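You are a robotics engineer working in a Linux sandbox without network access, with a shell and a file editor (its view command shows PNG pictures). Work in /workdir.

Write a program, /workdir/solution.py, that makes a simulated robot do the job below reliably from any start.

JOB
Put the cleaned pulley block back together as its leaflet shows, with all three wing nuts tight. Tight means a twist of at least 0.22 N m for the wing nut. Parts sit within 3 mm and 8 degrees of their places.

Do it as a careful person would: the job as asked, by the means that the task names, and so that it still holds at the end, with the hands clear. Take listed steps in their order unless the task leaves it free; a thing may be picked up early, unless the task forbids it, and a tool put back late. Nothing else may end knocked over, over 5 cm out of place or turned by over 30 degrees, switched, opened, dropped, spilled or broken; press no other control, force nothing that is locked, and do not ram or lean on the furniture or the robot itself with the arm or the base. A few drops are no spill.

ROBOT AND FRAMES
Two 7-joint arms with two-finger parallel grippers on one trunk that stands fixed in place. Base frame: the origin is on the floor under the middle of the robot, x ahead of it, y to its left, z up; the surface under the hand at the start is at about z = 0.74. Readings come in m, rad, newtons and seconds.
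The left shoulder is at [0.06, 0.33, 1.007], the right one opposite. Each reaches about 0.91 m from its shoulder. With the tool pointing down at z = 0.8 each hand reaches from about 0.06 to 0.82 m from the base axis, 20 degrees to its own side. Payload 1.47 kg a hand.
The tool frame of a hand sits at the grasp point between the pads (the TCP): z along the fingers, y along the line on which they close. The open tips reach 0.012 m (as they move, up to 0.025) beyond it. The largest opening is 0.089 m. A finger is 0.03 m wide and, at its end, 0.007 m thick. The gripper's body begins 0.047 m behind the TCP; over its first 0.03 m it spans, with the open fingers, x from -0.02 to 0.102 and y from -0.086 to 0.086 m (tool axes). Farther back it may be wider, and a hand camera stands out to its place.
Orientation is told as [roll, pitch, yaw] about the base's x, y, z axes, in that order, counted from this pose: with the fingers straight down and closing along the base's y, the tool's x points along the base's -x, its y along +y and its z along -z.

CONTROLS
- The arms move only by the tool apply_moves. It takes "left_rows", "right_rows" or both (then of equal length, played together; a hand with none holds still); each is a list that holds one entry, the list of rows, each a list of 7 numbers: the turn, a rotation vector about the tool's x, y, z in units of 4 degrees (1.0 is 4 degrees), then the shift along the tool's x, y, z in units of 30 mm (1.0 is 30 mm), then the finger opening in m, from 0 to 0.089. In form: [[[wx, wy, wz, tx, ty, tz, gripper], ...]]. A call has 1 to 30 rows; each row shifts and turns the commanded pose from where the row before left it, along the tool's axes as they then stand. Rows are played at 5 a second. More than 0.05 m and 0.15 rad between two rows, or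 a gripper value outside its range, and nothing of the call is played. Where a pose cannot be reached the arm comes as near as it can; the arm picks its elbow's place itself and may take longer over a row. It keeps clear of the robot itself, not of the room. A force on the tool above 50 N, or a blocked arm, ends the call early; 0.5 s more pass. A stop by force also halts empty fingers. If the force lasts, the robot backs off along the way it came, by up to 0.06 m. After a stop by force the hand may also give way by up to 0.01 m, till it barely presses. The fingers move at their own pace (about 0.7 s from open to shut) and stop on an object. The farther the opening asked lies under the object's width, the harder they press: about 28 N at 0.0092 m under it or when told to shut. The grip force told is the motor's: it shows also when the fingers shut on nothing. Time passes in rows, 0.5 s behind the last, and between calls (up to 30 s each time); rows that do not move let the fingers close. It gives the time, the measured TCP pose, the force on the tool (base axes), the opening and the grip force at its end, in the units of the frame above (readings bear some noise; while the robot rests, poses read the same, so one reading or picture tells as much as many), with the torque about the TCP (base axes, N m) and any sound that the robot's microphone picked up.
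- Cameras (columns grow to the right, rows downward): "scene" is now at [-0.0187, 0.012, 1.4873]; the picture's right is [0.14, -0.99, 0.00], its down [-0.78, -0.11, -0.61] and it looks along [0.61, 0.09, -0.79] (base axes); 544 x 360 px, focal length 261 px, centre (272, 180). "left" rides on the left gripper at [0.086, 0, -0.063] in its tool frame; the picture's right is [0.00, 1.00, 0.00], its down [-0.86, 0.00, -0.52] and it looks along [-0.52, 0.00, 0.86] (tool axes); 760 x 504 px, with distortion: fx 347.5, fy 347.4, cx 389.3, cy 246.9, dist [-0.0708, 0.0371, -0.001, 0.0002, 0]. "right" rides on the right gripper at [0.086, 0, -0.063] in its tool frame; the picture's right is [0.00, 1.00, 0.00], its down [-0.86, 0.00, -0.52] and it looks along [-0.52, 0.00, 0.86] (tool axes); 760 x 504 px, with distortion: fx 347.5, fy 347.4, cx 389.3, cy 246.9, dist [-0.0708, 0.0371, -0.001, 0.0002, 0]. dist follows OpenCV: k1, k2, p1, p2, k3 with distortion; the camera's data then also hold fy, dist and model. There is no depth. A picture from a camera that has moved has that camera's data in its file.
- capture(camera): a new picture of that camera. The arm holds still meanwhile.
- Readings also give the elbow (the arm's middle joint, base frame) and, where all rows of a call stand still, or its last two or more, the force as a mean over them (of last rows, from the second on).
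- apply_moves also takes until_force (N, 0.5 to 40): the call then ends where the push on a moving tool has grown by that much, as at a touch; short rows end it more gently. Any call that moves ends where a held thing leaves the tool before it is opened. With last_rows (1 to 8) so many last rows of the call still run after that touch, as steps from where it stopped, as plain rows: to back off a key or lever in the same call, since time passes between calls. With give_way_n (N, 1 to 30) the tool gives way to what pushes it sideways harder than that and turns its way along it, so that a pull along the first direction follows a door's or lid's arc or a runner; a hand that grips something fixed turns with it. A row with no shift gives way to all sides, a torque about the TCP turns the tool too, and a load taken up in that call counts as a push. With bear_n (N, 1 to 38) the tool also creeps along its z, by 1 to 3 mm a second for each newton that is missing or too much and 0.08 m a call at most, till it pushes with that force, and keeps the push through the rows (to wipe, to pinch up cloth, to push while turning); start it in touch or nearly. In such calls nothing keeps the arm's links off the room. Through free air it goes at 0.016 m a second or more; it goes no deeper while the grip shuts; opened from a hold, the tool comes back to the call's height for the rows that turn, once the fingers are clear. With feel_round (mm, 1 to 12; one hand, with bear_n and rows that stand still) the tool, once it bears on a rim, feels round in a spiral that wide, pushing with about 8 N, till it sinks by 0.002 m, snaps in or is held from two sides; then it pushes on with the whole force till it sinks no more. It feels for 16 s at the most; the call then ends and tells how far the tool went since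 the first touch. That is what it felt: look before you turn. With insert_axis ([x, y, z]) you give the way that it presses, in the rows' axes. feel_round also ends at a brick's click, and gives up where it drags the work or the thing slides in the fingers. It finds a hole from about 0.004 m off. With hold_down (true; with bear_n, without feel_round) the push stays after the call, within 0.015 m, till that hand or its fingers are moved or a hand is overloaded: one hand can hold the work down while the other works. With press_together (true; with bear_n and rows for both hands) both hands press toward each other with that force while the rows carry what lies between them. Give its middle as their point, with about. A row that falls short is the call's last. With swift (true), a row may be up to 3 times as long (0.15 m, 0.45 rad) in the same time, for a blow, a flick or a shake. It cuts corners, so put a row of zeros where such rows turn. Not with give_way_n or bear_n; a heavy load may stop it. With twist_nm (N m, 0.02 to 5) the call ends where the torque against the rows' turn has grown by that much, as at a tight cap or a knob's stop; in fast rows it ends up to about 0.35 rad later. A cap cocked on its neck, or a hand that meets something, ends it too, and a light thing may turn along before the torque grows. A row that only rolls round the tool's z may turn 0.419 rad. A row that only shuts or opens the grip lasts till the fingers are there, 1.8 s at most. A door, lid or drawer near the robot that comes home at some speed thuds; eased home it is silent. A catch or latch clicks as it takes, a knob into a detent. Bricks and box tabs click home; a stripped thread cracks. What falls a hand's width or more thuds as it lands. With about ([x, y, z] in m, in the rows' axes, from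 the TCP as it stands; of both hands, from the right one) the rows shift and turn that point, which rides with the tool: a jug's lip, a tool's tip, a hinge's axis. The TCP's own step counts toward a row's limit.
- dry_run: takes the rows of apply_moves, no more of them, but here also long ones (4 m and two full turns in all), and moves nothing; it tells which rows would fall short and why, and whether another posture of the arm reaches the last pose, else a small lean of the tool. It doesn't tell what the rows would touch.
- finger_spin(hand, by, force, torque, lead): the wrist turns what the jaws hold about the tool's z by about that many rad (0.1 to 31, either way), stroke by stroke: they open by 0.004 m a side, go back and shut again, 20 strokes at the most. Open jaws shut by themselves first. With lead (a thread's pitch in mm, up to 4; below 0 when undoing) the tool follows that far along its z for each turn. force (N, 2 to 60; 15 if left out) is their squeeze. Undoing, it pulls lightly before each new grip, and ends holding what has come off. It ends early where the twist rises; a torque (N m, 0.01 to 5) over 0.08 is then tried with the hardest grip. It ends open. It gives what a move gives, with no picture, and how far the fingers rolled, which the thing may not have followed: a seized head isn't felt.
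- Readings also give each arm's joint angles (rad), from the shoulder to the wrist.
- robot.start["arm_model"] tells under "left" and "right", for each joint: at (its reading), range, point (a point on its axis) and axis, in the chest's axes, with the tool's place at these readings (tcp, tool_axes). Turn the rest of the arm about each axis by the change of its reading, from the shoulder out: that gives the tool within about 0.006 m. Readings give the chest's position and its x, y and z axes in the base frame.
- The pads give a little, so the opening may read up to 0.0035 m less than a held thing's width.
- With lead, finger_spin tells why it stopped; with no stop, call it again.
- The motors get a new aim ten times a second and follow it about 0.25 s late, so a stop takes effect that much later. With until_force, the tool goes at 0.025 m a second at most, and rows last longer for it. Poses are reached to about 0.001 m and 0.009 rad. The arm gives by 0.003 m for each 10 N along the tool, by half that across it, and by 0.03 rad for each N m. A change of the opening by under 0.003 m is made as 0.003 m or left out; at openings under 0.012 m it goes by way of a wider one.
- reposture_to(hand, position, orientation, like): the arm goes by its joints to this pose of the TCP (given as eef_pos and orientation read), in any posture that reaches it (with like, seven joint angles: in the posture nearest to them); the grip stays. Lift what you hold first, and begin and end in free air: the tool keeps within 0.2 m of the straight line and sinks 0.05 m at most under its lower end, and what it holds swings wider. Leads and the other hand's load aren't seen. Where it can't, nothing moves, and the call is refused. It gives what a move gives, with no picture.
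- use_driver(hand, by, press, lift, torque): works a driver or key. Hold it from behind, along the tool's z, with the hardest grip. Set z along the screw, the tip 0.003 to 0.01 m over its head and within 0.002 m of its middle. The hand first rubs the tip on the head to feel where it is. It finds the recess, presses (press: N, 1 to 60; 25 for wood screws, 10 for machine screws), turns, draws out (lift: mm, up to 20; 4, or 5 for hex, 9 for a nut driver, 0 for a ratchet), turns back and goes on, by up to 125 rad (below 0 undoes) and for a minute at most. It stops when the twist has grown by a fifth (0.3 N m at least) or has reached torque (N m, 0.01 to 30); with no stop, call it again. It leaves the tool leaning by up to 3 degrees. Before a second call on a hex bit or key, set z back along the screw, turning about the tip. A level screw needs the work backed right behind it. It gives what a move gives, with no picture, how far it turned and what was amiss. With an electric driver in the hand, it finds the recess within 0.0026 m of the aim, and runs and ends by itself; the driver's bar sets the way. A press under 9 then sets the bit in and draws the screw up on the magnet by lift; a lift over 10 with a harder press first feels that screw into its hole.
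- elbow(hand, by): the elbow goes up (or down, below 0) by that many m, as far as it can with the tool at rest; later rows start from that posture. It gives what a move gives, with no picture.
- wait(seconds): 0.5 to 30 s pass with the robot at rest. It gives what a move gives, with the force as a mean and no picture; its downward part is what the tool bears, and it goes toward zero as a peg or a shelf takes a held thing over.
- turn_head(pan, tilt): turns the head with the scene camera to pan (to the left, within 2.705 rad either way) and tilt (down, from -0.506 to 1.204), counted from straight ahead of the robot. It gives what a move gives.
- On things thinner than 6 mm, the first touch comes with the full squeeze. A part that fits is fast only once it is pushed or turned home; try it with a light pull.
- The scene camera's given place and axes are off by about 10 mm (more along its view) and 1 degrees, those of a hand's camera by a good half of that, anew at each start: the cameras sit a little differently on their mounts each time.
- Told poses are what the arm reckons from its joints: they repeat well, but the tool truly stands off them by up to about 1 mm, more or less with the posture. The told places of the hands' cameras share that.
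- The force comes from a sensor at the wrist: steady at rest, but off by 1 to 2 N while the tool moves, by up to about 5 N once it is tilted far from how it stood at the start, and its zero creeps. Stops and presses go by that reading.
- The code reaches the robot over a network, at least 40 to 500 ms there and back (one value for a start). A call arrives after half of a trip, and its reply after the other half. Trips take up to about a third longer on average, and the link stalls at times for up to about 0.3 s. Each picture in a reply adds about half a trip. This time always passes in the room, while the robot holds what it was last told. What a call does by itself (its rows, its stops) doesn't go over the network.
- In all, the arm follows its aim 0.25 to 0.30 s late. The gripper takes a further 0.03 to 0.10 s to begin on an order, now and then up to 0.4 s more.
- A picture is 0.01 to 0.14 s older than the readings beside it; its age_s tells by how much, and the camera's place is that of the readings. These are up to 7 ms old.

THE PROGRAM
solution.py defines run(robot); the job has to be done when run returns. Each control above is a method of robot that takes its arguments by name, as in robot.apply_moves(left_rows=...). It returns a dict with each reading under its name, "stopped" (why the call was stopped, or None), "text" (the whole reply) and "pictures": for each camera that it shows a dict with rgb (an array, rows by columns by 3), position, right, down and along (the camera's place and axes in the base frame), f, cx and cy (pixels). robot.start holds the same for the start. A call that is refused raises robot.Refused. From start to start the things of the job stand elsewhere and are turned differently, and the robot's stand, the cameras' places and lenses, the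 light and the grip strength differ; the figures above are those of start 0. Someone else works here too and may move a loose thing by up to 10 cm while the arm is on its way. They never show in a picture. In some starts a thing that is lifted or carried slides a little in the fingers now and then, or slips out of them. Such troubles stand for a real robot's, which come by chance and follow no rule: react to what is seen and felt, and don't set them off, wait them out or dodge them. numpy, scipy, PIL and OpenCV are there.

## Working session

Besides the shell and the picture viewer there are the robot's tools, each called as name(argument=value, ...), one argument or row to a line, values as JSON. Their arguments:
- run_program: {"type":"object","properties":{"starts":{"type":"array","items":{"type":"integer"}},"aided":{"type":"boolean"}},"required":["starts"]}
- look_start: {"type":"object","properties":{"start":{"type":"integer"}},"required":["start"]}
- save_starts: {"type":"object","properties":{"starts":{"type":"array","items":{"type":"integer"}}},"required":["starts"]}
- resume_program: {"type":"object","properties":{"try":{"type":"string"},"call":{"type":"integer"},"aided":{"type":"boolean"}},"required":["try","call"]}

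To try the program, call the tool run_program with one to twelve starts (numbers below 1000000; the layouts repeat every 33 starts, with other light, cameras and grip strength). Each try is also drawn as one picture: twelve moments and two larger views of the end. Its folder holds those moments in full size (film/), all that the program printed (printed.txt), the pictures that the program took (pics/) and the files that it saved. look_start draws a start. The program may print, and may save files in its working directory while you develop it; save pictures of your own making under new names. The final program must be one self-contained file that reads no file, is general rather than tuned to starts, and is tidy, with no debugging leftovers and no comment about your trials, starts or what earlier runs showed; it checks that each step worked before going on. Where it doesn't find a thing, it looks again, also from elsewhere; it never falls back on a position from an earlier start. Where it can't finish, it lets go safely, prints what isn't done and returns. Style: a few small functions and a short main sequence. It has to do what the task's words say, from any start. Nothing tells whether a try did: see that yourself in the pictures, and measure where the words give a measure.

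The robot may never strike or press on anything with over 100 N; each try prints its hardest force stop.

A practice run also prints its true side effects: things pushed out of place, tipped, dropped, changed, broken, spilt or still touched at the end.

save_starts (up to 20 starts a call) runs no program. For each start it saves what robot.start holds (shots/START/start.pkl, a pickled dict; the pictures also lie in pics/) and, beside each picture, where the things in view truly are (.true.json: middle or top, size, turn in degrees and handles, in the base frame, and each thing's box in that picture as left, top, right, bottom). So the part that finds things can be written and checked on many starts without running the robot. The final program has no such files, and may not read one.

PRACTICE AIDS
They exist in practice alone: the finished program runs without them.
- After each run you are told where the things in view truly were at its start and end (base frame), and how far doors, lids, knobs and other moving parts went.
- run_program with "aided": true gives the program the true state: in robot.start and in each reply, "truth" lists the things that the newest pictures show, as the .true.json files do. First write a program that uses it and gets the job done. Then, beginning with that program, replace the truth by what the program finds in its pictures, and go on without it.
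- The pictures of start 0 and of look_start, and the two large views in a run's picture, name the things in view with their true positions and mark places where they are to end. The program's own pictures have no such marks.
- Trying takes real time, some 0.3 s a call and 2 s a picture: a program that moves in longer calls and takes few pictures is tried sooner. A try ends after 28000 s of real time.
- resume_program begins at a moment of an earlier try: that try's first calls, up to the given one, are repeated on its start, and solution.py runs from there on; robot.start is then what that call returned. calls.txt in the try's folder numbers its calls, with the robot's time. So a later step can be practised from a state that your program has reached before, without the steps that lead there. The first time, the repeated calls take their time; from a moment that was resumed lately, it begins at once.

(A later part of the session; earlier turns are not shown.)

```bash
cd /workdir && wc -l src/*.py && cat src/a_parts.py src/b_vision.py
```

```text
  156 src/a_parts.py
  206 src/b_vision.py
  199 src/c_arm.py
  189 src/d_bench.py
  578 src/e_job.py
   19 src/f_main.py
 1347 total
"""Puts the pulley block together as its leaflet shows and tightens the three wing nuts.

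Lengths are in metres, except the sizes in the parts list, which are in millimetres.
A pose of a part is (x, y, height of its underside, yaw).
"""
from contextlib import suppress
from copy import copy
from dataclasses import dataclass
from itertools import combinations, product

import cv2
import numpy as np
from numpy.lib.stride_tricks import sliding_window_view
from scipy.ndimage import binary_fill_holes, distance_transform_edt, label, map_coordinates
from scipy.optimize import least_squares
from scipy.spatial.transform import Rotation

MM = 0.001
TABLE = 0.74
PIN_PITCH = 55 * MM
PIN_HEIGHT = 60 * MM


class Trouble(Exception):
    """A step has not worked."""


def heading(yaw):
    return np.array([np.cos(yaw), np.sin(yaw), 0.0])


def turn_z(yaw):
    return np.column_stack([heading(yaw), heading(yaw + np.pi / 2), [0, 0, 1]])


def wrap(angle, period=2 * np.pi):
    return (angle + period / 2) % period - period / 2


def placed(points, pose):
    return points @ turn_z(pose[3]).T + pose[:3]


def raised(pose, by):
    return pose + by * np.eye(len(pose))[2]


def apart(a, b):
    return np.hypot(a[0] - b[0], a[1] - b[1])


# ---------------------------------------------------------------- the parts

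def outline(discs):
    """Evenly spaced points on the convex hull of discs (x, y, radius), and their normals."""
    discs = np.array(discs, float) * MM
    angles = np.linspace(0, 2 * np.pi, 721)
    normals = np.column_stack([np.cos(angles), np.sin(angles)])
    outer = discs[np.argmax(normals @ discs[:, :2].T + discs[:, 2], axis=1)]
    points = outer[:, :2] + normals * outer[:, 2:]
    run = np.r_[0, np.cumsum(np.linalg.norm(np.diff(points, axis=0), axis=1))]
    at = np.linspace(0, run[-1], int(np.clip(run[-1] / (1.5 * MM), 28, 110)), endpoint=False)
    return [np.column_stack([np.interp(at, run, c) for c in a.T]) for a in (points, normals)]


class Kind:
    """A kind of part: how it looks from above and where the fingers take it.

    solids: (discs, lowest height that shows its colour, top); holes: (x, radius, top).
    symmetry: the turn after which it looks the same, 0 if it is round.
    lies_at: height of its underside over the table; tips: of the fingertips over its underside.
    corner: how far toward the low corner of a leaning fingertip it is held.
    lowered_to: how far over its seat it is let go; below 0, it is lowered till it touches.
    sure: the score from which a match counts.
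    upright: if this is the shape of a part that has fallen over, the part as it stands.
    """

    def __init__(self, name, colour, solids, holes=(), symmetry=0.0, width=0, tips=1.5, grip_at=0,
                 lies_at=0, corner=7, lowered_to=-5, sure=None, upright=None):
        self.name, self.colour, self.symmetry = name, colour, symmetry
        self.upright, self.fallen, self.corner = upright or self, bool(upright), corner * MM
        self.width, self.tips, self.grip_at = width * MM, tips * MM, grip_at * MM
        self.lies_at, self.lowered_to = TABLE + lies_at * MM, lowered_to * MM
        self.outlines = [outline(discs) for discs, _, _ in solids]
        self.top, self.sure = solids[0][2] * MM, sure or (0.6 if symmetry else 0.8)
        self.radius = max(np.linalg.norm(xy, axis=1).max() for xy, _ in self.outlines)
        self.area = sum(cv2.contourArea(xy.astype(np.float32)) for xy, _ in self.outlines)
        edges = []
        for (xy, normals), (_, low, top) in zip(self.outlines, solids):
            outside = [(xy @ n.T - (p * n).sum(1)).max(1) > 0.2 * MM
                       for p, n in self.outlines if p is not xy]
            edge = np.c_[xy, normals, np.tile([low * MM, top * MM], (len(xy), 1))]
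            edges.append(edge[np.all(outside + [np.ones(len(xy))], axis=0)])
        for x, radius, top in holes:
            xy, normals = outline([(x, 0, radius)])
            edges.append(np.c_[xy, -normals, np.full(xy.shape, top * MM)])
        self.edges = np.vstack(edges)

    def rim(self, eye):
        """The points of the outline that show from eye (in the part's axes), and their normals."""
        xy, normals, heights = np.hsplit(self.edges, 3)
        facing = ((eye[:2] - xy) * normals).sum(1) > 0
        return np.c_[xy, np.where(facing, *heights.T)], np.pad(normals, ((0, 0), (0, 1)))


RHOMBUS = [(-55, 0, 13.75), (0, 0, 29.75), (55, 0, 13.75)]
HOOK_BOW = [(11, 0, 5.3), (20.6, 0, 5.4), (42.3, -15.7, 7.3), (51, -17.7, 7.7), (61.5, -15.7, 7.8),
            (68.1, -9.3, 8), (70.5, 0, 8), (68.6, 9, 7), (63.1, 16.5, 5.8), (54.8, 19.7, 4.8),
            (46.5, 19.7, 4.2), (41, 19.8, 2.5)]

CHEEK = Kind("cheek plate", "red", [(RHOMBUS, 0.5, 5)], symmetry=np.pi, width=12, tips=22)
PINS = Kind("pins", "grey", [([(x, 0, 3.1)], 60, 60) for x in (0, -55, 55)], symmetry=np.pi)
COLLAR = Kind("collar", "grey", [([(0, 0, 9.7)], 12, 12)], [(0, 4.6, 12)], width=20)
SPACER = Kind("spacer", "black", [([(0, 0, 7.9)], 0, 18)], width=16)
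BUSH = Kind("bush", "yellow", [([(0, 0, 9.4)], 0, 18)], width=19)
SHEAVE = Kind("sheave", "grey", [([(0, 0, 27.6)], 2, 17)], [(0, 10, 17)], width=56)
HOOK = Kind("hook", "yellow", [([(0, 0, 12)], 0, 16)] + [
    (pair, 8, 8) for pair in zip(HOOK_BOW, HOOK_BOW[1:])], [(0, 4.5, 16)], symmetry=2 * np.pi,
    width=24)
MIDDLE = Kind("middle plate", "grey", [([(0, 0, 29.9), (82, 0, 10.8)], 4, 4)],
              [(0, 6.4, 4), (55, 4.5, 4), (82, 5.4, 4)], symmetry=2 * np.pi, width=60, tips=-2.5,
              grip_at=9, lies_at=14)
COVER = Kind("cover plate", "red", [(RHOMBUS, 0.5, 5)], [(-55, 4.5, 5), (0, 6.4, 5), (55, 4.5, 5)],
             symmetry=np.pi, width=60, tips=-2.5, lies_at=14)
WASHER = Kind("washer", "grey", [([(0, 0, 10.9)], 2, 2)], [(0, 4.6, 2)], width=22, tips=-3,
              lies_at=15, lowered_to=3.5)
NUT = Kind("wing nut", "grey", [([(0, 0, 6.3)], 9, 9)] + [
    ([(9 * s, 0, 1.7), (15 * s, 0, 1.7)], 16.5, 16.5) for s in (-1, 1)], [(0, 4, 9)],
    symmetry=np.pi, width=15)


def fallen_tube(kind, length, width):
    corners = [(x * (length / 2 - 1), y * (width / 2 - 1), 1) for x in (-1, 1) for y in (-1, 1)]
    return Kind(kind.name, kind.colour, [(corners, 0.35 * width, 0.65 * width)], symmetry=np.pi,
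                width=width, tips=0.5, corner=0, sure=0.7, upright=kind)


FALLEN_NUT = Kind(NUT.name, NUT.colour, [([(6, -4.5, 2), (6, 4.5, 2), (11, -4, 3), (11, 4, 3)], 7, 7)] + [
    ([(0, 11.8 * s, 4.8), (7, 7.5 * s, 1.2)], 6, 6) for s in (-1, 1)], symmetry=2 * np.pi, width=33,
    tips=0, sure=0.52, upright=NUT)
FALLEN = {COLLAR: fallen_tube(COLLAR, 12, 20), SPACER: fallen_tube(SPACER, 18, 16),
          BUSH: fallen_tube(BUSH, 18, 19), NUT: FALLEN_NUT}
KINDS = [CHEEK, COLLAR, SPACER, BUSH, SHEAVE, HOOK, MIDDLE, COVER, WASHER, NUT]


def middle_of(kind, pose):
    """The middle of what shows of a part."""
    return placed(np.r_[kind.edges[:, :2].mean(0), kind.edges[:, 4:].mean()], pose)


@dataclass(eq=False)
class Thing:
    kind: Kind
    pose: np.ndarray
    score: float = 0.0


# ---------------------------------------------------------------- seeing

def colour_layers(rgb):
    """How red, yellow, grey and black each pixel is: 0 on bare wood, about 1 or more on a part."""
    image = cv2.GaussianBlur(rgb.astype(np.float32), (0, 0), 0.7) + 1
    small = cv2.resize(image, None, fx=1 / 8, fy=1 / 8, interpolation=cv2.INTER_AREA)
    hue, light = np.log(small[..., [0, 2]] / small[..., [1]]), small.mean(2)
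    warm = (np.abs(hue - [0.14, -0.27]) < [0.16, 0.2]).all(2) & (light > 0.6 * np.median(light))
    warm |= warm.sum() < 50
    wood = np.linalg.norm(hue - np.median(hue[warm], axis=0), axis=2) < 0.08
    wood = (wood & (light > 0.55 * np.median(light[warm])))[..., None].astype(np.float32)
    local = cv2.GaussianBlur(small * wood, (0, 0), 5) + 1e-3 * np.median(small[warm], axis=0)
    local /= cv2.GaussianBlur(wood, (0, 0), 5)[..., None] + 1e-3
    r, g, b = np.moveaxis(image / cv2.resize(local, image.shape[1::-1]), 2, 0)
    return {"red": (r - g) / 0.35, "yellow": (g - b) / 0.3, "grey": (b - r) / 0.22,
            "black": (0.7 - r) / 0.35}


class View:
    """A hand camera's picture; mount corrects the camera's told place and axes."""

    def __init__(self, picture, mount):
        self.layers = colour_layers(picture["rgb"])
        axes = np.column_stack([picture[k] for k in ("right", "down", "along")])
        self.told_axes = Rotation.from_matrix(axes).as_matrix()
        self.told_eye = np.array(picture["position"])
        self.focal = np.array([picture["f"], picture.get("fy", picture["f"])])
        self.middle = np.array([picture["cx"], picture["cy"]])
        self.distortion = picture.get("dist", np.zeros(5))
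        self.layers["clear"] = np.pad(np.ones(np.array(picture["rgb"].shape[:2]) - 6, np.float32), 3)
        self.remount(mount)

    def remount(self, mount):
        self.eye = self.told_eye + self.told_axes @ mount[:3]
        self.axes = self.told_axes @ Rotation.from_rotvec(mount[3:]).as_matrix()

    def project(self, points):
        local = (points - self.eye) @ self.axes
        x, y = (np.clip(local[..., i] / np.maximum(local[..., 2], MM), -2, 2) for i in (0, 1))
        k1, k2, p1, p2, k3 = self.distortion
        r = x * x + y * y
        bulge = 1 + r * (k1 + r * (k2 + r * k3))
        return np.stack([x * bulge + 2 * p1 * x * y + p2 * (r + 2 * x * x),
                         y * bulge + 2 * p2 * x * y + p1 * (r + 2 * y * y)],
                        -1) * self.focal + self.middle

    def slide(self, points, z):
        """Where the lines of sight through points meet the height z."""
        return self.eye + (points - self.eye) * (z - self.eye[2]) / (points[..., 2:] - self.eye[2])

    def hide(self, points, clear=0):
        """Marks what lies behind a convex body as not seen."""
        hull = cv2.convexHull(self.project(points).astype(np.int32))
        cv2.fillConvexPoly(self.layers["clear"], hull, clear)

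    def without(self, things, points=np.zeros((0, 3)), colour=None):
        """The same view with these points and things masked, or only what they show of a colour."""
        view, spots = copy(self), np.ones_like(self.layers["clear"])
        column, row = self.project(points).astype(int).clip(0, np.array(spots.shape[::-1]) - 1).T
        spots[row, column] = 0
        view.layers = {**self.layers, "clear": cv2.erode(spots, np.ones((5, 5)))}
        for thing in sorted(things, key=lambda thing: thing.pose[2] + thing.kind.top):
            for xy, normals in thing.kind.outlines:
                masked = colour in (None, thing.kind.colour)
                ring = np.pad(xy + (2 if masked else -2) * MM * normals, ((0, 0), (0, 1)))
                body = np.vstack([ring + [0, 0, thing.kind.top]] + [ring] * masked)
                view.hide(placed(body, thing.pose), int(not masked))
        view.layers["clear"] *= self.layers["clear"]
        return view

    def sample(self, points, *names):
        """The named layers where a grid of points shows."""
        pixels = self.project(points).astype(np.float32)
        return [cv2.remap(self.layers[name], pixels, None, cv2.INTER_LINEAR) for name in names]


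def level_grid(xs, ys, z):
    return np.stack(np.meshgrid(xs, ys, z), -1)[:, :, 0]


def match(view, kind, pose, reach, turn=np.pi):
    """The pose within reach and turn at which the picture's edges run most like the part's."""
    cell = np.clip(kind.radius / 40, 0.6 * MM, 2 * MM) if kind is not PINS else 0.5 * MM
    cell = max(cell, reach / 100)
    steps, half, top = int(reach / cell), int((kind.radius + 0.03) / cell), pose[2] + kind.top
    span = np.arange(-half - steps, half + steps + 1) * cell
    layer, clear = view.sample(level_grid(pose[0] + span, pose[1] + span, top), kind.colour, "clear")
    slope = np.stack(np.gradient(cv2.GaussianBlur(layer, (0, 0), 0.8))[::-1])
    slope *= (cv2.erode(clear, np.ones((3, 3))) > 0.99) / np.hypot(np.hypot(*slope), 0.07)
    windows = sliding_window_view(slope, (2 * steps + 1,) * 2, axis=(1, 2))
    step = 1.5 * cell / kind.radius
    count = int(min(turn, kind.symmetry / 2) / step + 0.5)
    fits = []
    for yaw in pose[3] + step * np.arange(-count, count + 1):
        points, normals = kind.rim(turn_z(-yaw) @ (view.eye - pose[:3]))
        points = view.slide(placed(points, np.r_[pose[:3], yaw]), top)[:, :2] - pose[:2]
        column, row = (np.round(points / cell).astype(int) + half).clip(0, 2 * half).T
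        inward = (-turn_z(yaw) @ normals.T)[:2].astype(np.float32) / len(points)
        _, score, _, at = cv2.minMaxLoc(np.tensordot(inward, windows[:, row, column]))
        fits.append(Thing(kind, np.r_[pose[:2] + (np.array(at) - steps) * cell, pose[2], yaw], score))
    return max(fits, key=lambda thing: thing.score)


def find_edges(view, kind, pose, reach):
    """Looks within reach pixels for the part's outline.

    Returns the share of its visible length that was found, and a function that gives the
    distances in pixels between these edges and the outline at any pose.
    """
    points, normals = kind.rim(turn_z(-pose[3]) @ (view.eye - pose[:3]))
    pixels = view.project(placed(points, pose))
    along = view.project(placed(points + np.cross([0, 0, 1e-4], normals), pose)) - pixels
    out = along[:, ::-1] * [-1, 1] / np.linalg.norm(along, axis=1, keepdims=True)
    steps = np.arange(-reach - 1, reach + 1.01, 0.125)
    lines = (pixels[:, None] + steps[:, None] * out[:, None]).T[::-1]
    profile = map_coordinates(view.layers[kind.colour], lines, order=1, mode="nearest").T
    visible = map_coordinates(view.layers["clear"], lines, order=0).min(0) > 0
    fall = profile[:, :-16] - profile[:, 16:]
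    at = fall.argmax(1)
    found = visible & (fall.max(1) > 0.12) & (at > 0) & (at < fall.shape[1] - 1)
    edges = pixels + steps[at + 8, None] * out

    def misses(other):
        return ((view.project(placed(points[found], other)) - edges[found]) * out[found]).sum(1)

    return found.sum() / max(visible.sum(), 0.3 * len(points)), misses


def refine(view, kind, pose, free=2, reaches=(5, 2.5)):
    """Fits the outline to the edges in a view, by its yaw and its first free coordinates.

    The score is the share of the outline that agrees.
    """
    ways = np.diag([1, 1, 1, 1 / kind.radius])[[*range(free)] + [3] * bool(kind.symmetry)] * MM
    for reach in reaches:
        share, misses = find_edges(view, kind, pose, reach)
        if share < 0.15:
            return Thing(kind, pose, 0.0)
        fit = least_squares(lambda x: misses(pose + x @ ways), np.zeros(len(ways)), loss="cauchy",
                            f_scale=reach / 5)
        pose = pose + fit.x @ ways
    return Thing(kind, pose, share * np.mean(np.abs(fit.fun) < 1))


def solve_mount(views, poses):
    """The camera's mounting error and the cheek plate's pose that fit all these views of it.

    poses holds where each view, as mounted so far, shows the plate.
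    """
    found = [find_edges(view, CHEEK, pose, 2.5)[1] for view, pose in zip(views, poses)]

    def plate(x):
        return np.insert(poses[0][[0, 1, 3]] + x[6:9] * MM, 2, TABLE)

    def misses(x):
        for view in views:
            view.remount(x[:6] * MM)
        return np.concatenate([f(plate(x)) for f in found]) + x[9]

    fit = least_squares(misses, least_squares(misses, np.zeros(10)).x, loss="cauchy", f_scale=0.4)
    if np.median(np.abs(fit.fun)) > 0.6:
        raise Trouble("the views of the cheek plate disagree")
    return fit.x[:6] * MM, plate(fit.x)


def patch(view, colour, point, radius):
    span = np.linspace(-radius, radius, 9)
    return view.sample(level_grid(point[0] + span, point[1] + span, point[2]), colour)[0]


def plausible(view, thing):
    """Tells apart the things that have much the same outline."""
    top = thing.pose[:3] + [0, 0, thing.kind.top]
    if thing.kind.upright is SPACER:
        return patch(view, "grey", top, 5 * MM).mean() > 0.15
    if thing.kind in (CHEEK, COVER):
        pinned = match(view, PINS, np.r_[view.slide(top, TABLE + CHEEK.top)[:2], TABLE, thing.pose[3]],
                       6 * MM, 0.1).score > 0.5
        return pinned == (thing.kind is CHEEK)
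    if thing.kind in (COLLAR, WASHER):
        return (patch(view, "black", top, 2 * MM).max() > 0.9) == (thing.kind is COLLAR)
    return True


def along_gleam(view, kind, pose):
    """The pose of a fallen tube, turned so that its axis runs along the gleam on it."""
    span = np.linspace(-4 * MM, 4 * MM, 17)
    shade = view.sample(placed(level_grid(span, span, kind.top), pose), "black")[0]
    return pose + [0, 0, 0, np.pi / 2 * (shade.mean(0).std() > shade.mean(1).std())]


def locate(view, kind, near, reach=0.015):
    """The part that a view shows near a place, on its rack, on the table or fallen over, or None."""
    fits = []
    for shape, z in {(kind, kind.lies_at), (kind, TABLE), (FALLEN.get(kind, kind), TABLE)}:
        guess = view.slide(raised(near[:3], shape.top), z + shape.top)
        rough = match(view, shape, np.r_[guess[:2], z, 0], reach)
        if shape.fallen and kind is not NUT:
            rough.pose = along_gleam(view, shape, rough.pose)
        rough = match(view, shape, rough.pose, 3 * MM, 0.2)
        fine = refine(view, shape, rough.pose)
        LOG("locate", kind.name, shape.fallen, z, round(rough.score, 2), round(fine.score, 2), mm(fine.pose), plausible(view, fine))
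        if rough.score > shape.sure and (fine.score > 0.55 or shape.symmetry) and plausible(view, fine):
            fits.append(Thing(shape, fine.pose, rough.score + fine.score + 0.05 * (z == kind.lies_at)))
    return max(fits, key=lambda thing: thing.score, default=None)
```

```bash
cd /workdir && cat src/c_arm.py src/d_bench.py
```

```text
# ---------------------------------------------------------------- the arms

DOWNWARD = np.diag([-1.0, 1.0, -1.0])
CAMERA = np.array([0.086, 0.0, -0.063])
CAMERA_AXES = np.array([[0, 1, 0], [-0.8557, 0, -0.5174], [-0.5174, 0, 0.8557]])
WIDE_OPEN = 0.088
FINGER_HALF_WIDTH = 0.011
TRAVEL_HEIGHT = 0.86
GIVE_PER_NEWTON = 0.45 * MM


def tool_axes(pose):
    return Rotation.from_euler("yz", [pose[4], pose[3]]).as_matrix() @ DOWNWARD


def on_tool(points, pose):
    return points @ tool_axes(pose).T + pose[:3]


def tip_depth(opening):
    """How far the fingertips reach beyond the TCP; they swing on an arc."""
    return np.sqrt(0.0595 ** 2 - (opening / 2 - 0.0078) ** 2) - 0.034


def eased(start, goal, step=0.045):
    """Poses along a straight way, one a row, that start and end slowly."""
    change = goal - start
    size = max(np.linalg.norm(change[:3]) / step, np.abs(change[3:]).sum() / 0.135)
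    shares = np.r_[0.3, 0.7, np.ones(max(int(size), 1) - 1), 0.7, 0.3]
    return start + np.outer(np.cumsum(shares) / shares.sum(), change)


class Arm:
    """An arm with its gripper and camera.

    Its pose is (x, y, z, yaw, lean) of the TCP; a lean turns the tool about the line on which the
    jaws close and lifts the camera. Yaw is not wrapped, as the wrist can't turn all the way round.
    """

    def __init__(self, robot, side):
        self.robot, self.side = robot, side
        self.sign = 1 if side == "left" else -1
        self.shoulder = np.array(robot.start["chest position"]) + [0.06, 0.33 * self.sign, 0]
        self.mount, self.bias, self.opening = np.zeros(6), np.zeros(3), WIDE_OPEN
        self.hold = None
        self.read(robot.start)
        self.pose = np.r_[self.place, self.facing(self.place) + self.sign * self.joints[6], 0]
        self.adopt_reading()

    def read(self, reply):
        self.axes = Rotation.from_euler("xyz", reply[f"{self.side}_orientation"]).as_matrix()
        self.axes = self.axes @ DOWNWARD
        self.place = reply[f"{self.side}_eef_pos"] + self.bias
        self.width = reply[f"{self.side}_grip_width"]
        self.squeeze = reply[f"{self.side}_grip_force"]
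        self.force = np.array(reply[f"{self.side}_force"])
        self.moment = np.array(reply[f"{self.side}_moment"])
        self.joints = np.array(reply[f"{self.side}_joint angles"])
        self.stopped = reply.get("stopped")

    def measured(self):
        _, lean, yaw = Rotation.from_matrix(self.axes @ DOWNWARD).as_euler("xyz")
        return np.r_[self.place, self.pose[3] + wrap(yaw - self.pose[3]), lean]

    def adopt_reading(self):
        self.pose, self.aim_axes = self.measured(), self.axes

    def facing(self, pose):
        """The yaw at which the wrist is in the middle of its range."""
        return np.arctan2(*(pose[:2] - self.shoulder[:2])[::-1]) + self.sign * np.pi

    def within_turn(self, pose):
        return np.r_[pose[:3], self.facing(pose) + wrap(pose[3] - self.facing(pose)), pose[4]]

    def handiest(self, poses):
        """Of these poses, the one that turns the wrist least."""
        return min(map(self.within_turn, poses), key=lambda pose: abs(pose[3] - self.facing(pose)))

    def reaches(self, pose):
        along = tool_axes(pose)[:, 2]
        flange = pose[:3] - 0.2467 * along - self.shoulder
        depth = flange @ along
        stretch = np.hypot(np.sqrt(flange @ flange - depth ** 2) - 0.076, depth)
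        return 0.24 < stretch < 0.643 and abs(pose[3] - self.facing(pose)) < np.radians(164)

    def above(self, pose):
        """The pose at travel height, drawn in as far as the arm's reach demands."""
        high = raised(pose, max(TRAVEL_HEIGHT - pose[2], 0))
        inward = np.r_[heading(self.facing(pose)), 0, 0]
        drawn = (high + inward * by for by in np.arange(0, 0.06, 0.005))
        return next(filter(self.reaches, drawn), high)

    def rows(self, poses):
        """The rows that lead through poses; what is too much for one row is left to the next."""
        rows, place, axes = [], self.pose[:3], self.aim_axes
        for pose in poses:
            turn = Rotation.from_matrix(axes.T @ tool_axes(pose)).as_rotvec()
            if np.hypot(*turn[:2]) > 0.03:
                turn /= max(np.linalg.norm(turn) / 0.149, 1)
            shift = (pose[:3] - place) / max(np.linalg.norm(pose[:3] - place) / 0.0499, 1)
            rows.append(np.r_[turn / np.radians(4), axes.T @ shift / 0.03, self.opening].tolist())
            place, axes = place + shift, axes @ Rotation.from_rotvec(turn).as_matrix()
        return rows

    def play(self, poses, **options):
        """Goes through poses, one a row, and keeps track of the pose that the arm aims at."""
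        for part in np.split(poses, range(30, len(poses), 30)):
            way = np.vstack([self.pose, part])
            self.read(self.robot.apply_moves(**{f"{self.side}_rows": [self.rows(part)]}, **options))
            self.pose = way[-1]
            if self.stopped:
                way = np.linspace(way[:-1], way[1:], 100).reshape(-1, 5)
                off = (way - self.measured()) * [1, 1, 1, 0.05, 0.05]
                self.pose = way[np.argmin(np.linalg.norm(off, axis=1))]
            self.aim_axes = tool_axes(self.pose)
            askew = Rotation.from_matrix(self.axes @ self.aim_axes.T).as_rotvec()
            off = self.place - self.pose[:3]
            if np.linalg.norm(askew) > 0.03 or np.linalg.norm(off) > 0.004:
                self.adopt_reading()
            elif not self.stopped and np.array_equal(part[-1], poses[-1]):
                self.pose = self.pose + 0.3 * np.r_[off, 0, 0]
                self.aim_axes = Rotation.from_rotvec(0.3 * askew).as_matrix() @ self.aim_axes
            if self.stopped or np.linalg.norm(off) > 0.03:
                return

    def follow(self, poses):
        """Goes through poses in free air and makes sure of the last."""
        self.play(poses)
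        if not self.stopped and 2 * MM < np.linalg.norm(self.place - poses[-1][:3]) < 0.05:
            self.play(eased(self.pose, poses[-1]))
        if self.stopped or np.linalg.norm(self.place - poses[-1][:3]) > 4 * MM:
            raise Trouble(f"the {self.side} arm has not got where it was sent")

    def move(self, *goals):
        self.follow(np.vstack([eased(a, b) for a, b in zip((self.pose, *goals), goals)
                               if b is goals[-1] or not np.allclose(a, b)] + [goals[-1]]))

    def untangle(self):
        """Brings elbow and wrist back to their usual posture, if they have wandered off."""
        if (np.abs(self.joints[[1, 2, 4, 6]]) > [1.5, 1.0, 1.7, 3.0]).any():
            high = raised(self.pose, max(0.95 - self.pose[2], 0))
            goal = np.r_[high[:3].clip(max=[0.5, 0.45, 2]), 0, 0]
            facing = self.facing(goal)
            goal[3] = np.clip(high[3], facing - 2.2, facing + 2.2)
            self.play(eased(self.pose, self.above(self.pose)))
            self.play(eased(self.pose, np.r_[goal[:3], self.pose[3:]]))
            like = [np.pi - self.sign * facing, 0, 0, 2.1, 0, 1, self.sign * (goal[3] - facing)]
            with suppress(self.robot.Refused):
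                self.read(self.robot.reposture_to(hand=self.side, position=goal[:3].tolist(),
                                                  orientation=[0, 0, wrap(goal[3])], like=like))
                self.pose = goal
            self.adopt_reading()

    def feel(self, goal, force, speed=0.015):
        """Moves slowly toward goal; tells whether the tool has touched something on the way."""
        count = int(np.linalg.norm(goal[:3] - self.pose[:3]) / (0.2 * speed)) + 1
        self.play(np.linspace(self.pose, goal, count + 1)[1:], until_force=force)
        return bool(self.stopped)

    def feel_round(self, force):
        """Bears down and feels round for the hole that the held part has missed."""
        self.play(np.array([self.pose] * 5), bear_n=force, feel_round=3,
                  insert_axis=(-self.axes[2]).tolist())
        self.ease_off()

    def twist(self, yaw, sink=0.0, step=0.4, **options):
        """Turns the upright tool to yaw; tells whether something has stopped it."""
        goal = np.r_[raised(self.pose[:3], -sink), yaw, 0]
        self.play(np.linspace(self.pose, goal, int(abs(yaw - self.pose[3]) / step) + 2)[1:], **options)
        return bool(self.stopped)

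    def ease_off(self):
        """Stops bearing down."""
        relaxed = raised(self.pose, max(self.force[2], 0) * GIVE_PER_NEWTON)
        self.play(np.linspace(self.pose, relaxed, 4)[1:])
        self.adopt_reading()

    def grip(self, opening):
        self.opening = float(np.clip(opening, 0, WIDE_OPEN))
        self.play(np.array([self.pose] * 2))

    def holds(self):
        return self.hold is not None and abs(self.width - self.hold.width) < 3.5 * MM

    def view(self, picture=None, slack=2 * MM):
        """A picture of the hand's camera, with the fingers masked."""
        picture = picture or self.robot.capture(camera=self.side)["pictures"][self.side]
        view = View(picture, self.mount)
        error = view.told_eye - view.told_axes @ CAMERA_AXES @ CAMERA - self.place
        self.bias, self.place = self.bias + 0.3 * error, self.place + 0.3 * error
        inner, tip = self.width / 2 - slack, tip_depth(self.width) + slack
        for side in (1, -1):
            finger = [(x, side * y, z) for x in (-0.014 - slack, 0.014 + slack) for y, z in (
                (inner, tip), (inner + 0.008 + 2 * slack, tip), (inner, -0.05),
                (inner + 0.045, -0.04))]
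            view.hide(on_tool(np.array(finger), self.measured()))
        return view


# ---------------------------------------------------------------- the bench

CELL = 2 * MM
RACK_PITCH = 55 * MM
WORK_SITE = np.array([0.44, 0.0])
DRAG = 0.075
XS, YS = np.arange(0.14, 1.0, CELL), np.arange(-0.6, 0.8, CELL)
GRID = level_grid(XS, YS, TABLE + 0.01)
COLOURS = ("red", "yellow", "grey", "black")
BODY = np.array([(x, side * y, z) for side in (1, 0, -1) for x, y, z in (
    (0.02, 0.04, 0.025), (-0.02, 0.04, 0.025), (0.02, 0.075, -0.05), (-0.02, 0.075, -0.05),
    (0.07, 0.05, -0.05), (0.11, 0.03, -0.05), (0.11, 0.03, -0.09), (-0.05, 0.03, -0.1),
    (0.06, 0.06, -0.2), (-0.06, 0.06, -0.2))])


def cells(points):
    return np.round((points[..., :2] - [XS[0], YS[0]]) / CELL).astype(np.int32)


def gap_at(gaps, points):
    column, row = np.moveaxis(cells(points).clip(0, [len(XS) - 1, len(YS) - 1]), -1, 0)
    return gaps[row, column]


def disc(radius):
    return cv2.getStructuringElement(cv2.MORPH_ELLIPSE, (2 * round(radius / CELL) + 1,) * 2)


def thick(mask, radius):
    """The parts of a mask that a disc fits into."""
    return cv2.morphologyEx(mask.astype(np.uint8), cv2.MORPH_OPEN, disc(radius)) > 0


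def core(patch, room=0.0):
    """A point well inside a patch of cells, where there is as much room as can be."""
    depth = cv2.GaussianBlur(distance_transform_edt(binary_fill_holes(patch)), (0, 0), 1) * CELL
    merit = (depth > MM) * (depth.clip(max=5 * MM) + 0.01 * depth + 1.5 * room)
    return GRID[np.unravel_index(merit.argmax(), patch.shape)]


def footprint(thing, margin):
    mask = np.zeros((len(YS), len(XS)), np.uint8)
    for xy, _ in thing.kind.outlines:
        cv2.fillConvexPoly(mask, cells(placed(np.pad(xy, ((0, 0), (0, 1))), thing.pose)), 1)
    return cv2.dilate(mask, disc(margin)) > 0


def recognise(view):
    """The parts that show well in a view."""
    clear, *layers = view.sample(GRID, "clear", *COLOURS)
    steep = np.linalg.norm(GRID[..., :2] - view.eye[:2], axis=2) < 1.25 * (view.eye[2] - TABLE)
    masks, things = (np.array(layers) > 0.55) & (clear > 0.99), []
    for colour, mask in zip(COLOURS, masks.astype(np.uint8)):
        mask = cv2.morphologyEx(mask, cv2.MORPH_CLOSE, np.ones((3, 3)))
        count, labels, stats, centres = cv2.connectedComponentsWithStats(mask)
        for i in range(1, count):
            column, row = np.round(centres[i]).astype(int)
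            area = stats[i, cv2.CC_STAT_AREA] * CELL ** 2
            kinds = [k for k in KINDS if k.colour == colour and 0.4 < area / k.area < 3]
            if not kinds or not steep[row, column]:
                continue
            blob = (labels == i).astype(np.uint8)
            around = cv2.dilate(blob, disc(6 * MM)) > cv2.dilate(blob, disc(2 * MM))
            if masks[:3].any(0)[around].mean() > 0.45 or clear[around].mean() < 0.8:
                continue
            fits = [match(view, k, np.r_[view.slide(GRID[row, column], k.lies_at + k.top)[:2],
                                         k.lies_at, 0], max(0.008, 0.6 * k.radius)) for k in kinds]
            fits = [fit for fit in fits if fit.score > fit.kind.sure and plausible(view, fit)]
            things += sorted(fits, key=lambda thing: thing.score)[-1:]
    return things


class Bench:
    """What is known of the table: loose parts, emptied racks, the block, and where it is bare."""

    def __init__(self):
        self.things, self.racks, self.stack = [], [], []
        self.block, self.peg_yaw = None, 0.0
        self.bare = np.zeros((len(YS), len(XS)), bool)
        self.tall_gaps = np.zeros(self.bare.shape)

    def place_of(self, kind, pin, level):
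        """The pose that a part has on the block."""
        spot = placed(np.array([pin * PIN_PITCH, 0, level * MM]), self.block)
        return np.r_[spot, self.block[3] + np.pi * (kind is MIDDLE)]

    def stacked(self):
        return [Thing(step[0], self.place_of(*step)) for step in self.stack]

    def has(self, kind):
        return any(step[0] is kind for step in self.stack)

    def headroom(self):
        """The height over the table at which a part passes over the block."""
        return 0.082 if self.has(NUT) else 0.072

    def chart(self, view):
        """Adds the bare wood that a view shows; whatever large patch is left counts as tall."""
        clear, *colours = view.sample(GRID, "clear", *COLOURS)
        wood = (clear > 0.99) & (np.max(colours, axis=0) < 0.45)
        wood = thick(wood, 4 * MM)
        self.bare |= wood
        self.things = [thing for thing in self.things if not wood[footprint(thing, 0)].all()]
        self.tall_gaps = distance_transform_edt(~(thick(~self.bare, 0.04) & (XS > 0.4))) * CELL

    def note(self, view):
        """Takes in a view; of several sightings at one place the best and steepest counts."""
        view = view.without(self.stacked())
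        self.chart(view)
        for thing in recognise(view):
            thing.score -= 0.2 * apart(thing.pose, view.eye)
            if all(thing.score > rival.score for rival in self.near(thing)):
                self.enter(thing)
        washers = [thing.pose for thing in self.things if thing.kind is WASHER]
        for a, b in combinations(washers, 2):
            if abs(apart(a, b) - RACK_PITCH) < 5 * MM:
                self.peg_yaw = np.arctan2(*(a - b)[1::-1]) + np.pi / 2

    def loose(self, kind):
        return [thing for thing in self.things if thing.kind.upright is kind]

    def unexplained(self, view, colour=None):
        """The view with all masked that was on the table before or is known (and of this colour)."""
        known, unknown = self.things + self.racks + self.stacked(), self.gaps(np.inf) == 0
        return view.without(known, GRID[unknown], colour)

    def odd_patch(self, view, kind, near):
        """The largest patch of a part's colour near a place that nothing known explains, or None."""
        clear, layer = self.unexplained(view, kind.colour).sample(GRID, "clear", kind.colour)
        close = np.linalg.norm(GRID[..., :2] - near[:2], axis=2) < 0.12
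        patches, _ = label(thick((clear > 0.99) & (layer > 0.7) & close, 2 * MM))
        areas = np.bincount(patches.ravel(), patches.ravel() > 0) * CELL ** 2
        return patches == areas.argmax() if areas.max() > 0.15 * kind.area else None

    def way_out(self, patch):
        """The yaw along which a patch gets clear of all else soonest, and nearer to the hands."""
        gaps, points = self.gaps(TABLE).clip(max=0.025), GRID[patch]
        return max(np.radians(np.arange(0, 360, 15)), key=lambda yaw: gap_at(
            gaps, points + np.outer([0.01, 0.03, 0.05, DRAG], heading(yaw))[:, None]).mean()
            - 0.03 * apart(points[0] + DRAG * heading(yaw), WORK_SITE))

    def near(self, thing):
        return [other for other in self.things if apart(other.pose, thing.pose)
                < max(0.015, min(other.kind.width, thing.kind.width) / 2)]

    def enter(self, thing):
        self.things = [other for other in self.things if other not in self.near(thing)] + [thing]

    def forget(self, thing):
        self.things = [other for other in self.things if other is not thing]

    def on_rack(self, thing):
        emptied = sum(rack.kind is thing.kind for rack in self.racks)
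        return thing.pose[2] > TABLE and emptied < (3 if thing.kind is WASHER else 1)

    def remove(self, thing):
        self.forget(thing)
        self.bare |= footprint(thing, 8 * MM)
        if self.on_rack(thing):
            self.racks.append(Thing(thing.kind, raised(thing.pose, -thing.kind.top)))

    def clears(self, pose):
        """Whether a hand at pose keeps off the block and the leaflets, which lean back."""
        points = on_tool(BODY, pose)
        low = points[(BODY[:, 2] < 0) & (points[:, 2] < TABLE + 0.07)]
        if self.stack and any(apart(point, self.place_of(PINS, pin, 0)) < 0.055
                              for point in low for pin in (-1, 0, 1)):
            return False
        points[:, 0] -= 0.4 * (points[:, 2] - TABLE)
        return ((gap_at(self.tall_gaps, points) > 0.004) | (points[:, 2] > TABLE + 0.29)).all()

    def gaps(self, floor, ignored=None):
        """The distance of each cell from whatever is unknown or stands higher than floor."""
        known, free = self.things + self.racks + self.stacked(), self.bare.copy()
        for thing in known:
            free |= footprint(thing, 0.014)
        for thing in known:
            if thing is not ignored and thing.pose[2] + thing.kind.top > floor:
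                free &= ~footprint(thing, 0)
        return distance_transform_edt(free) * CELL

    def free_spots(self, points, yaws, near):
        """Poses near a place, first those at which points have the most bare table around them."""
        gaps, span = self.gaps(TABLE), np.arange(-0.14, 0.141, 0.01)
        spots = [np.array([near[0] + x, near[1] + y, TABLE, yaw]) for x, y, yaw in product(span, span, yaws)]
        return sorted(spots, key=lambda spot: 0.05 * apart(spot, near)
                      - min(gap_at(gaps, placed(points, spot)).min(), 0.06))
```

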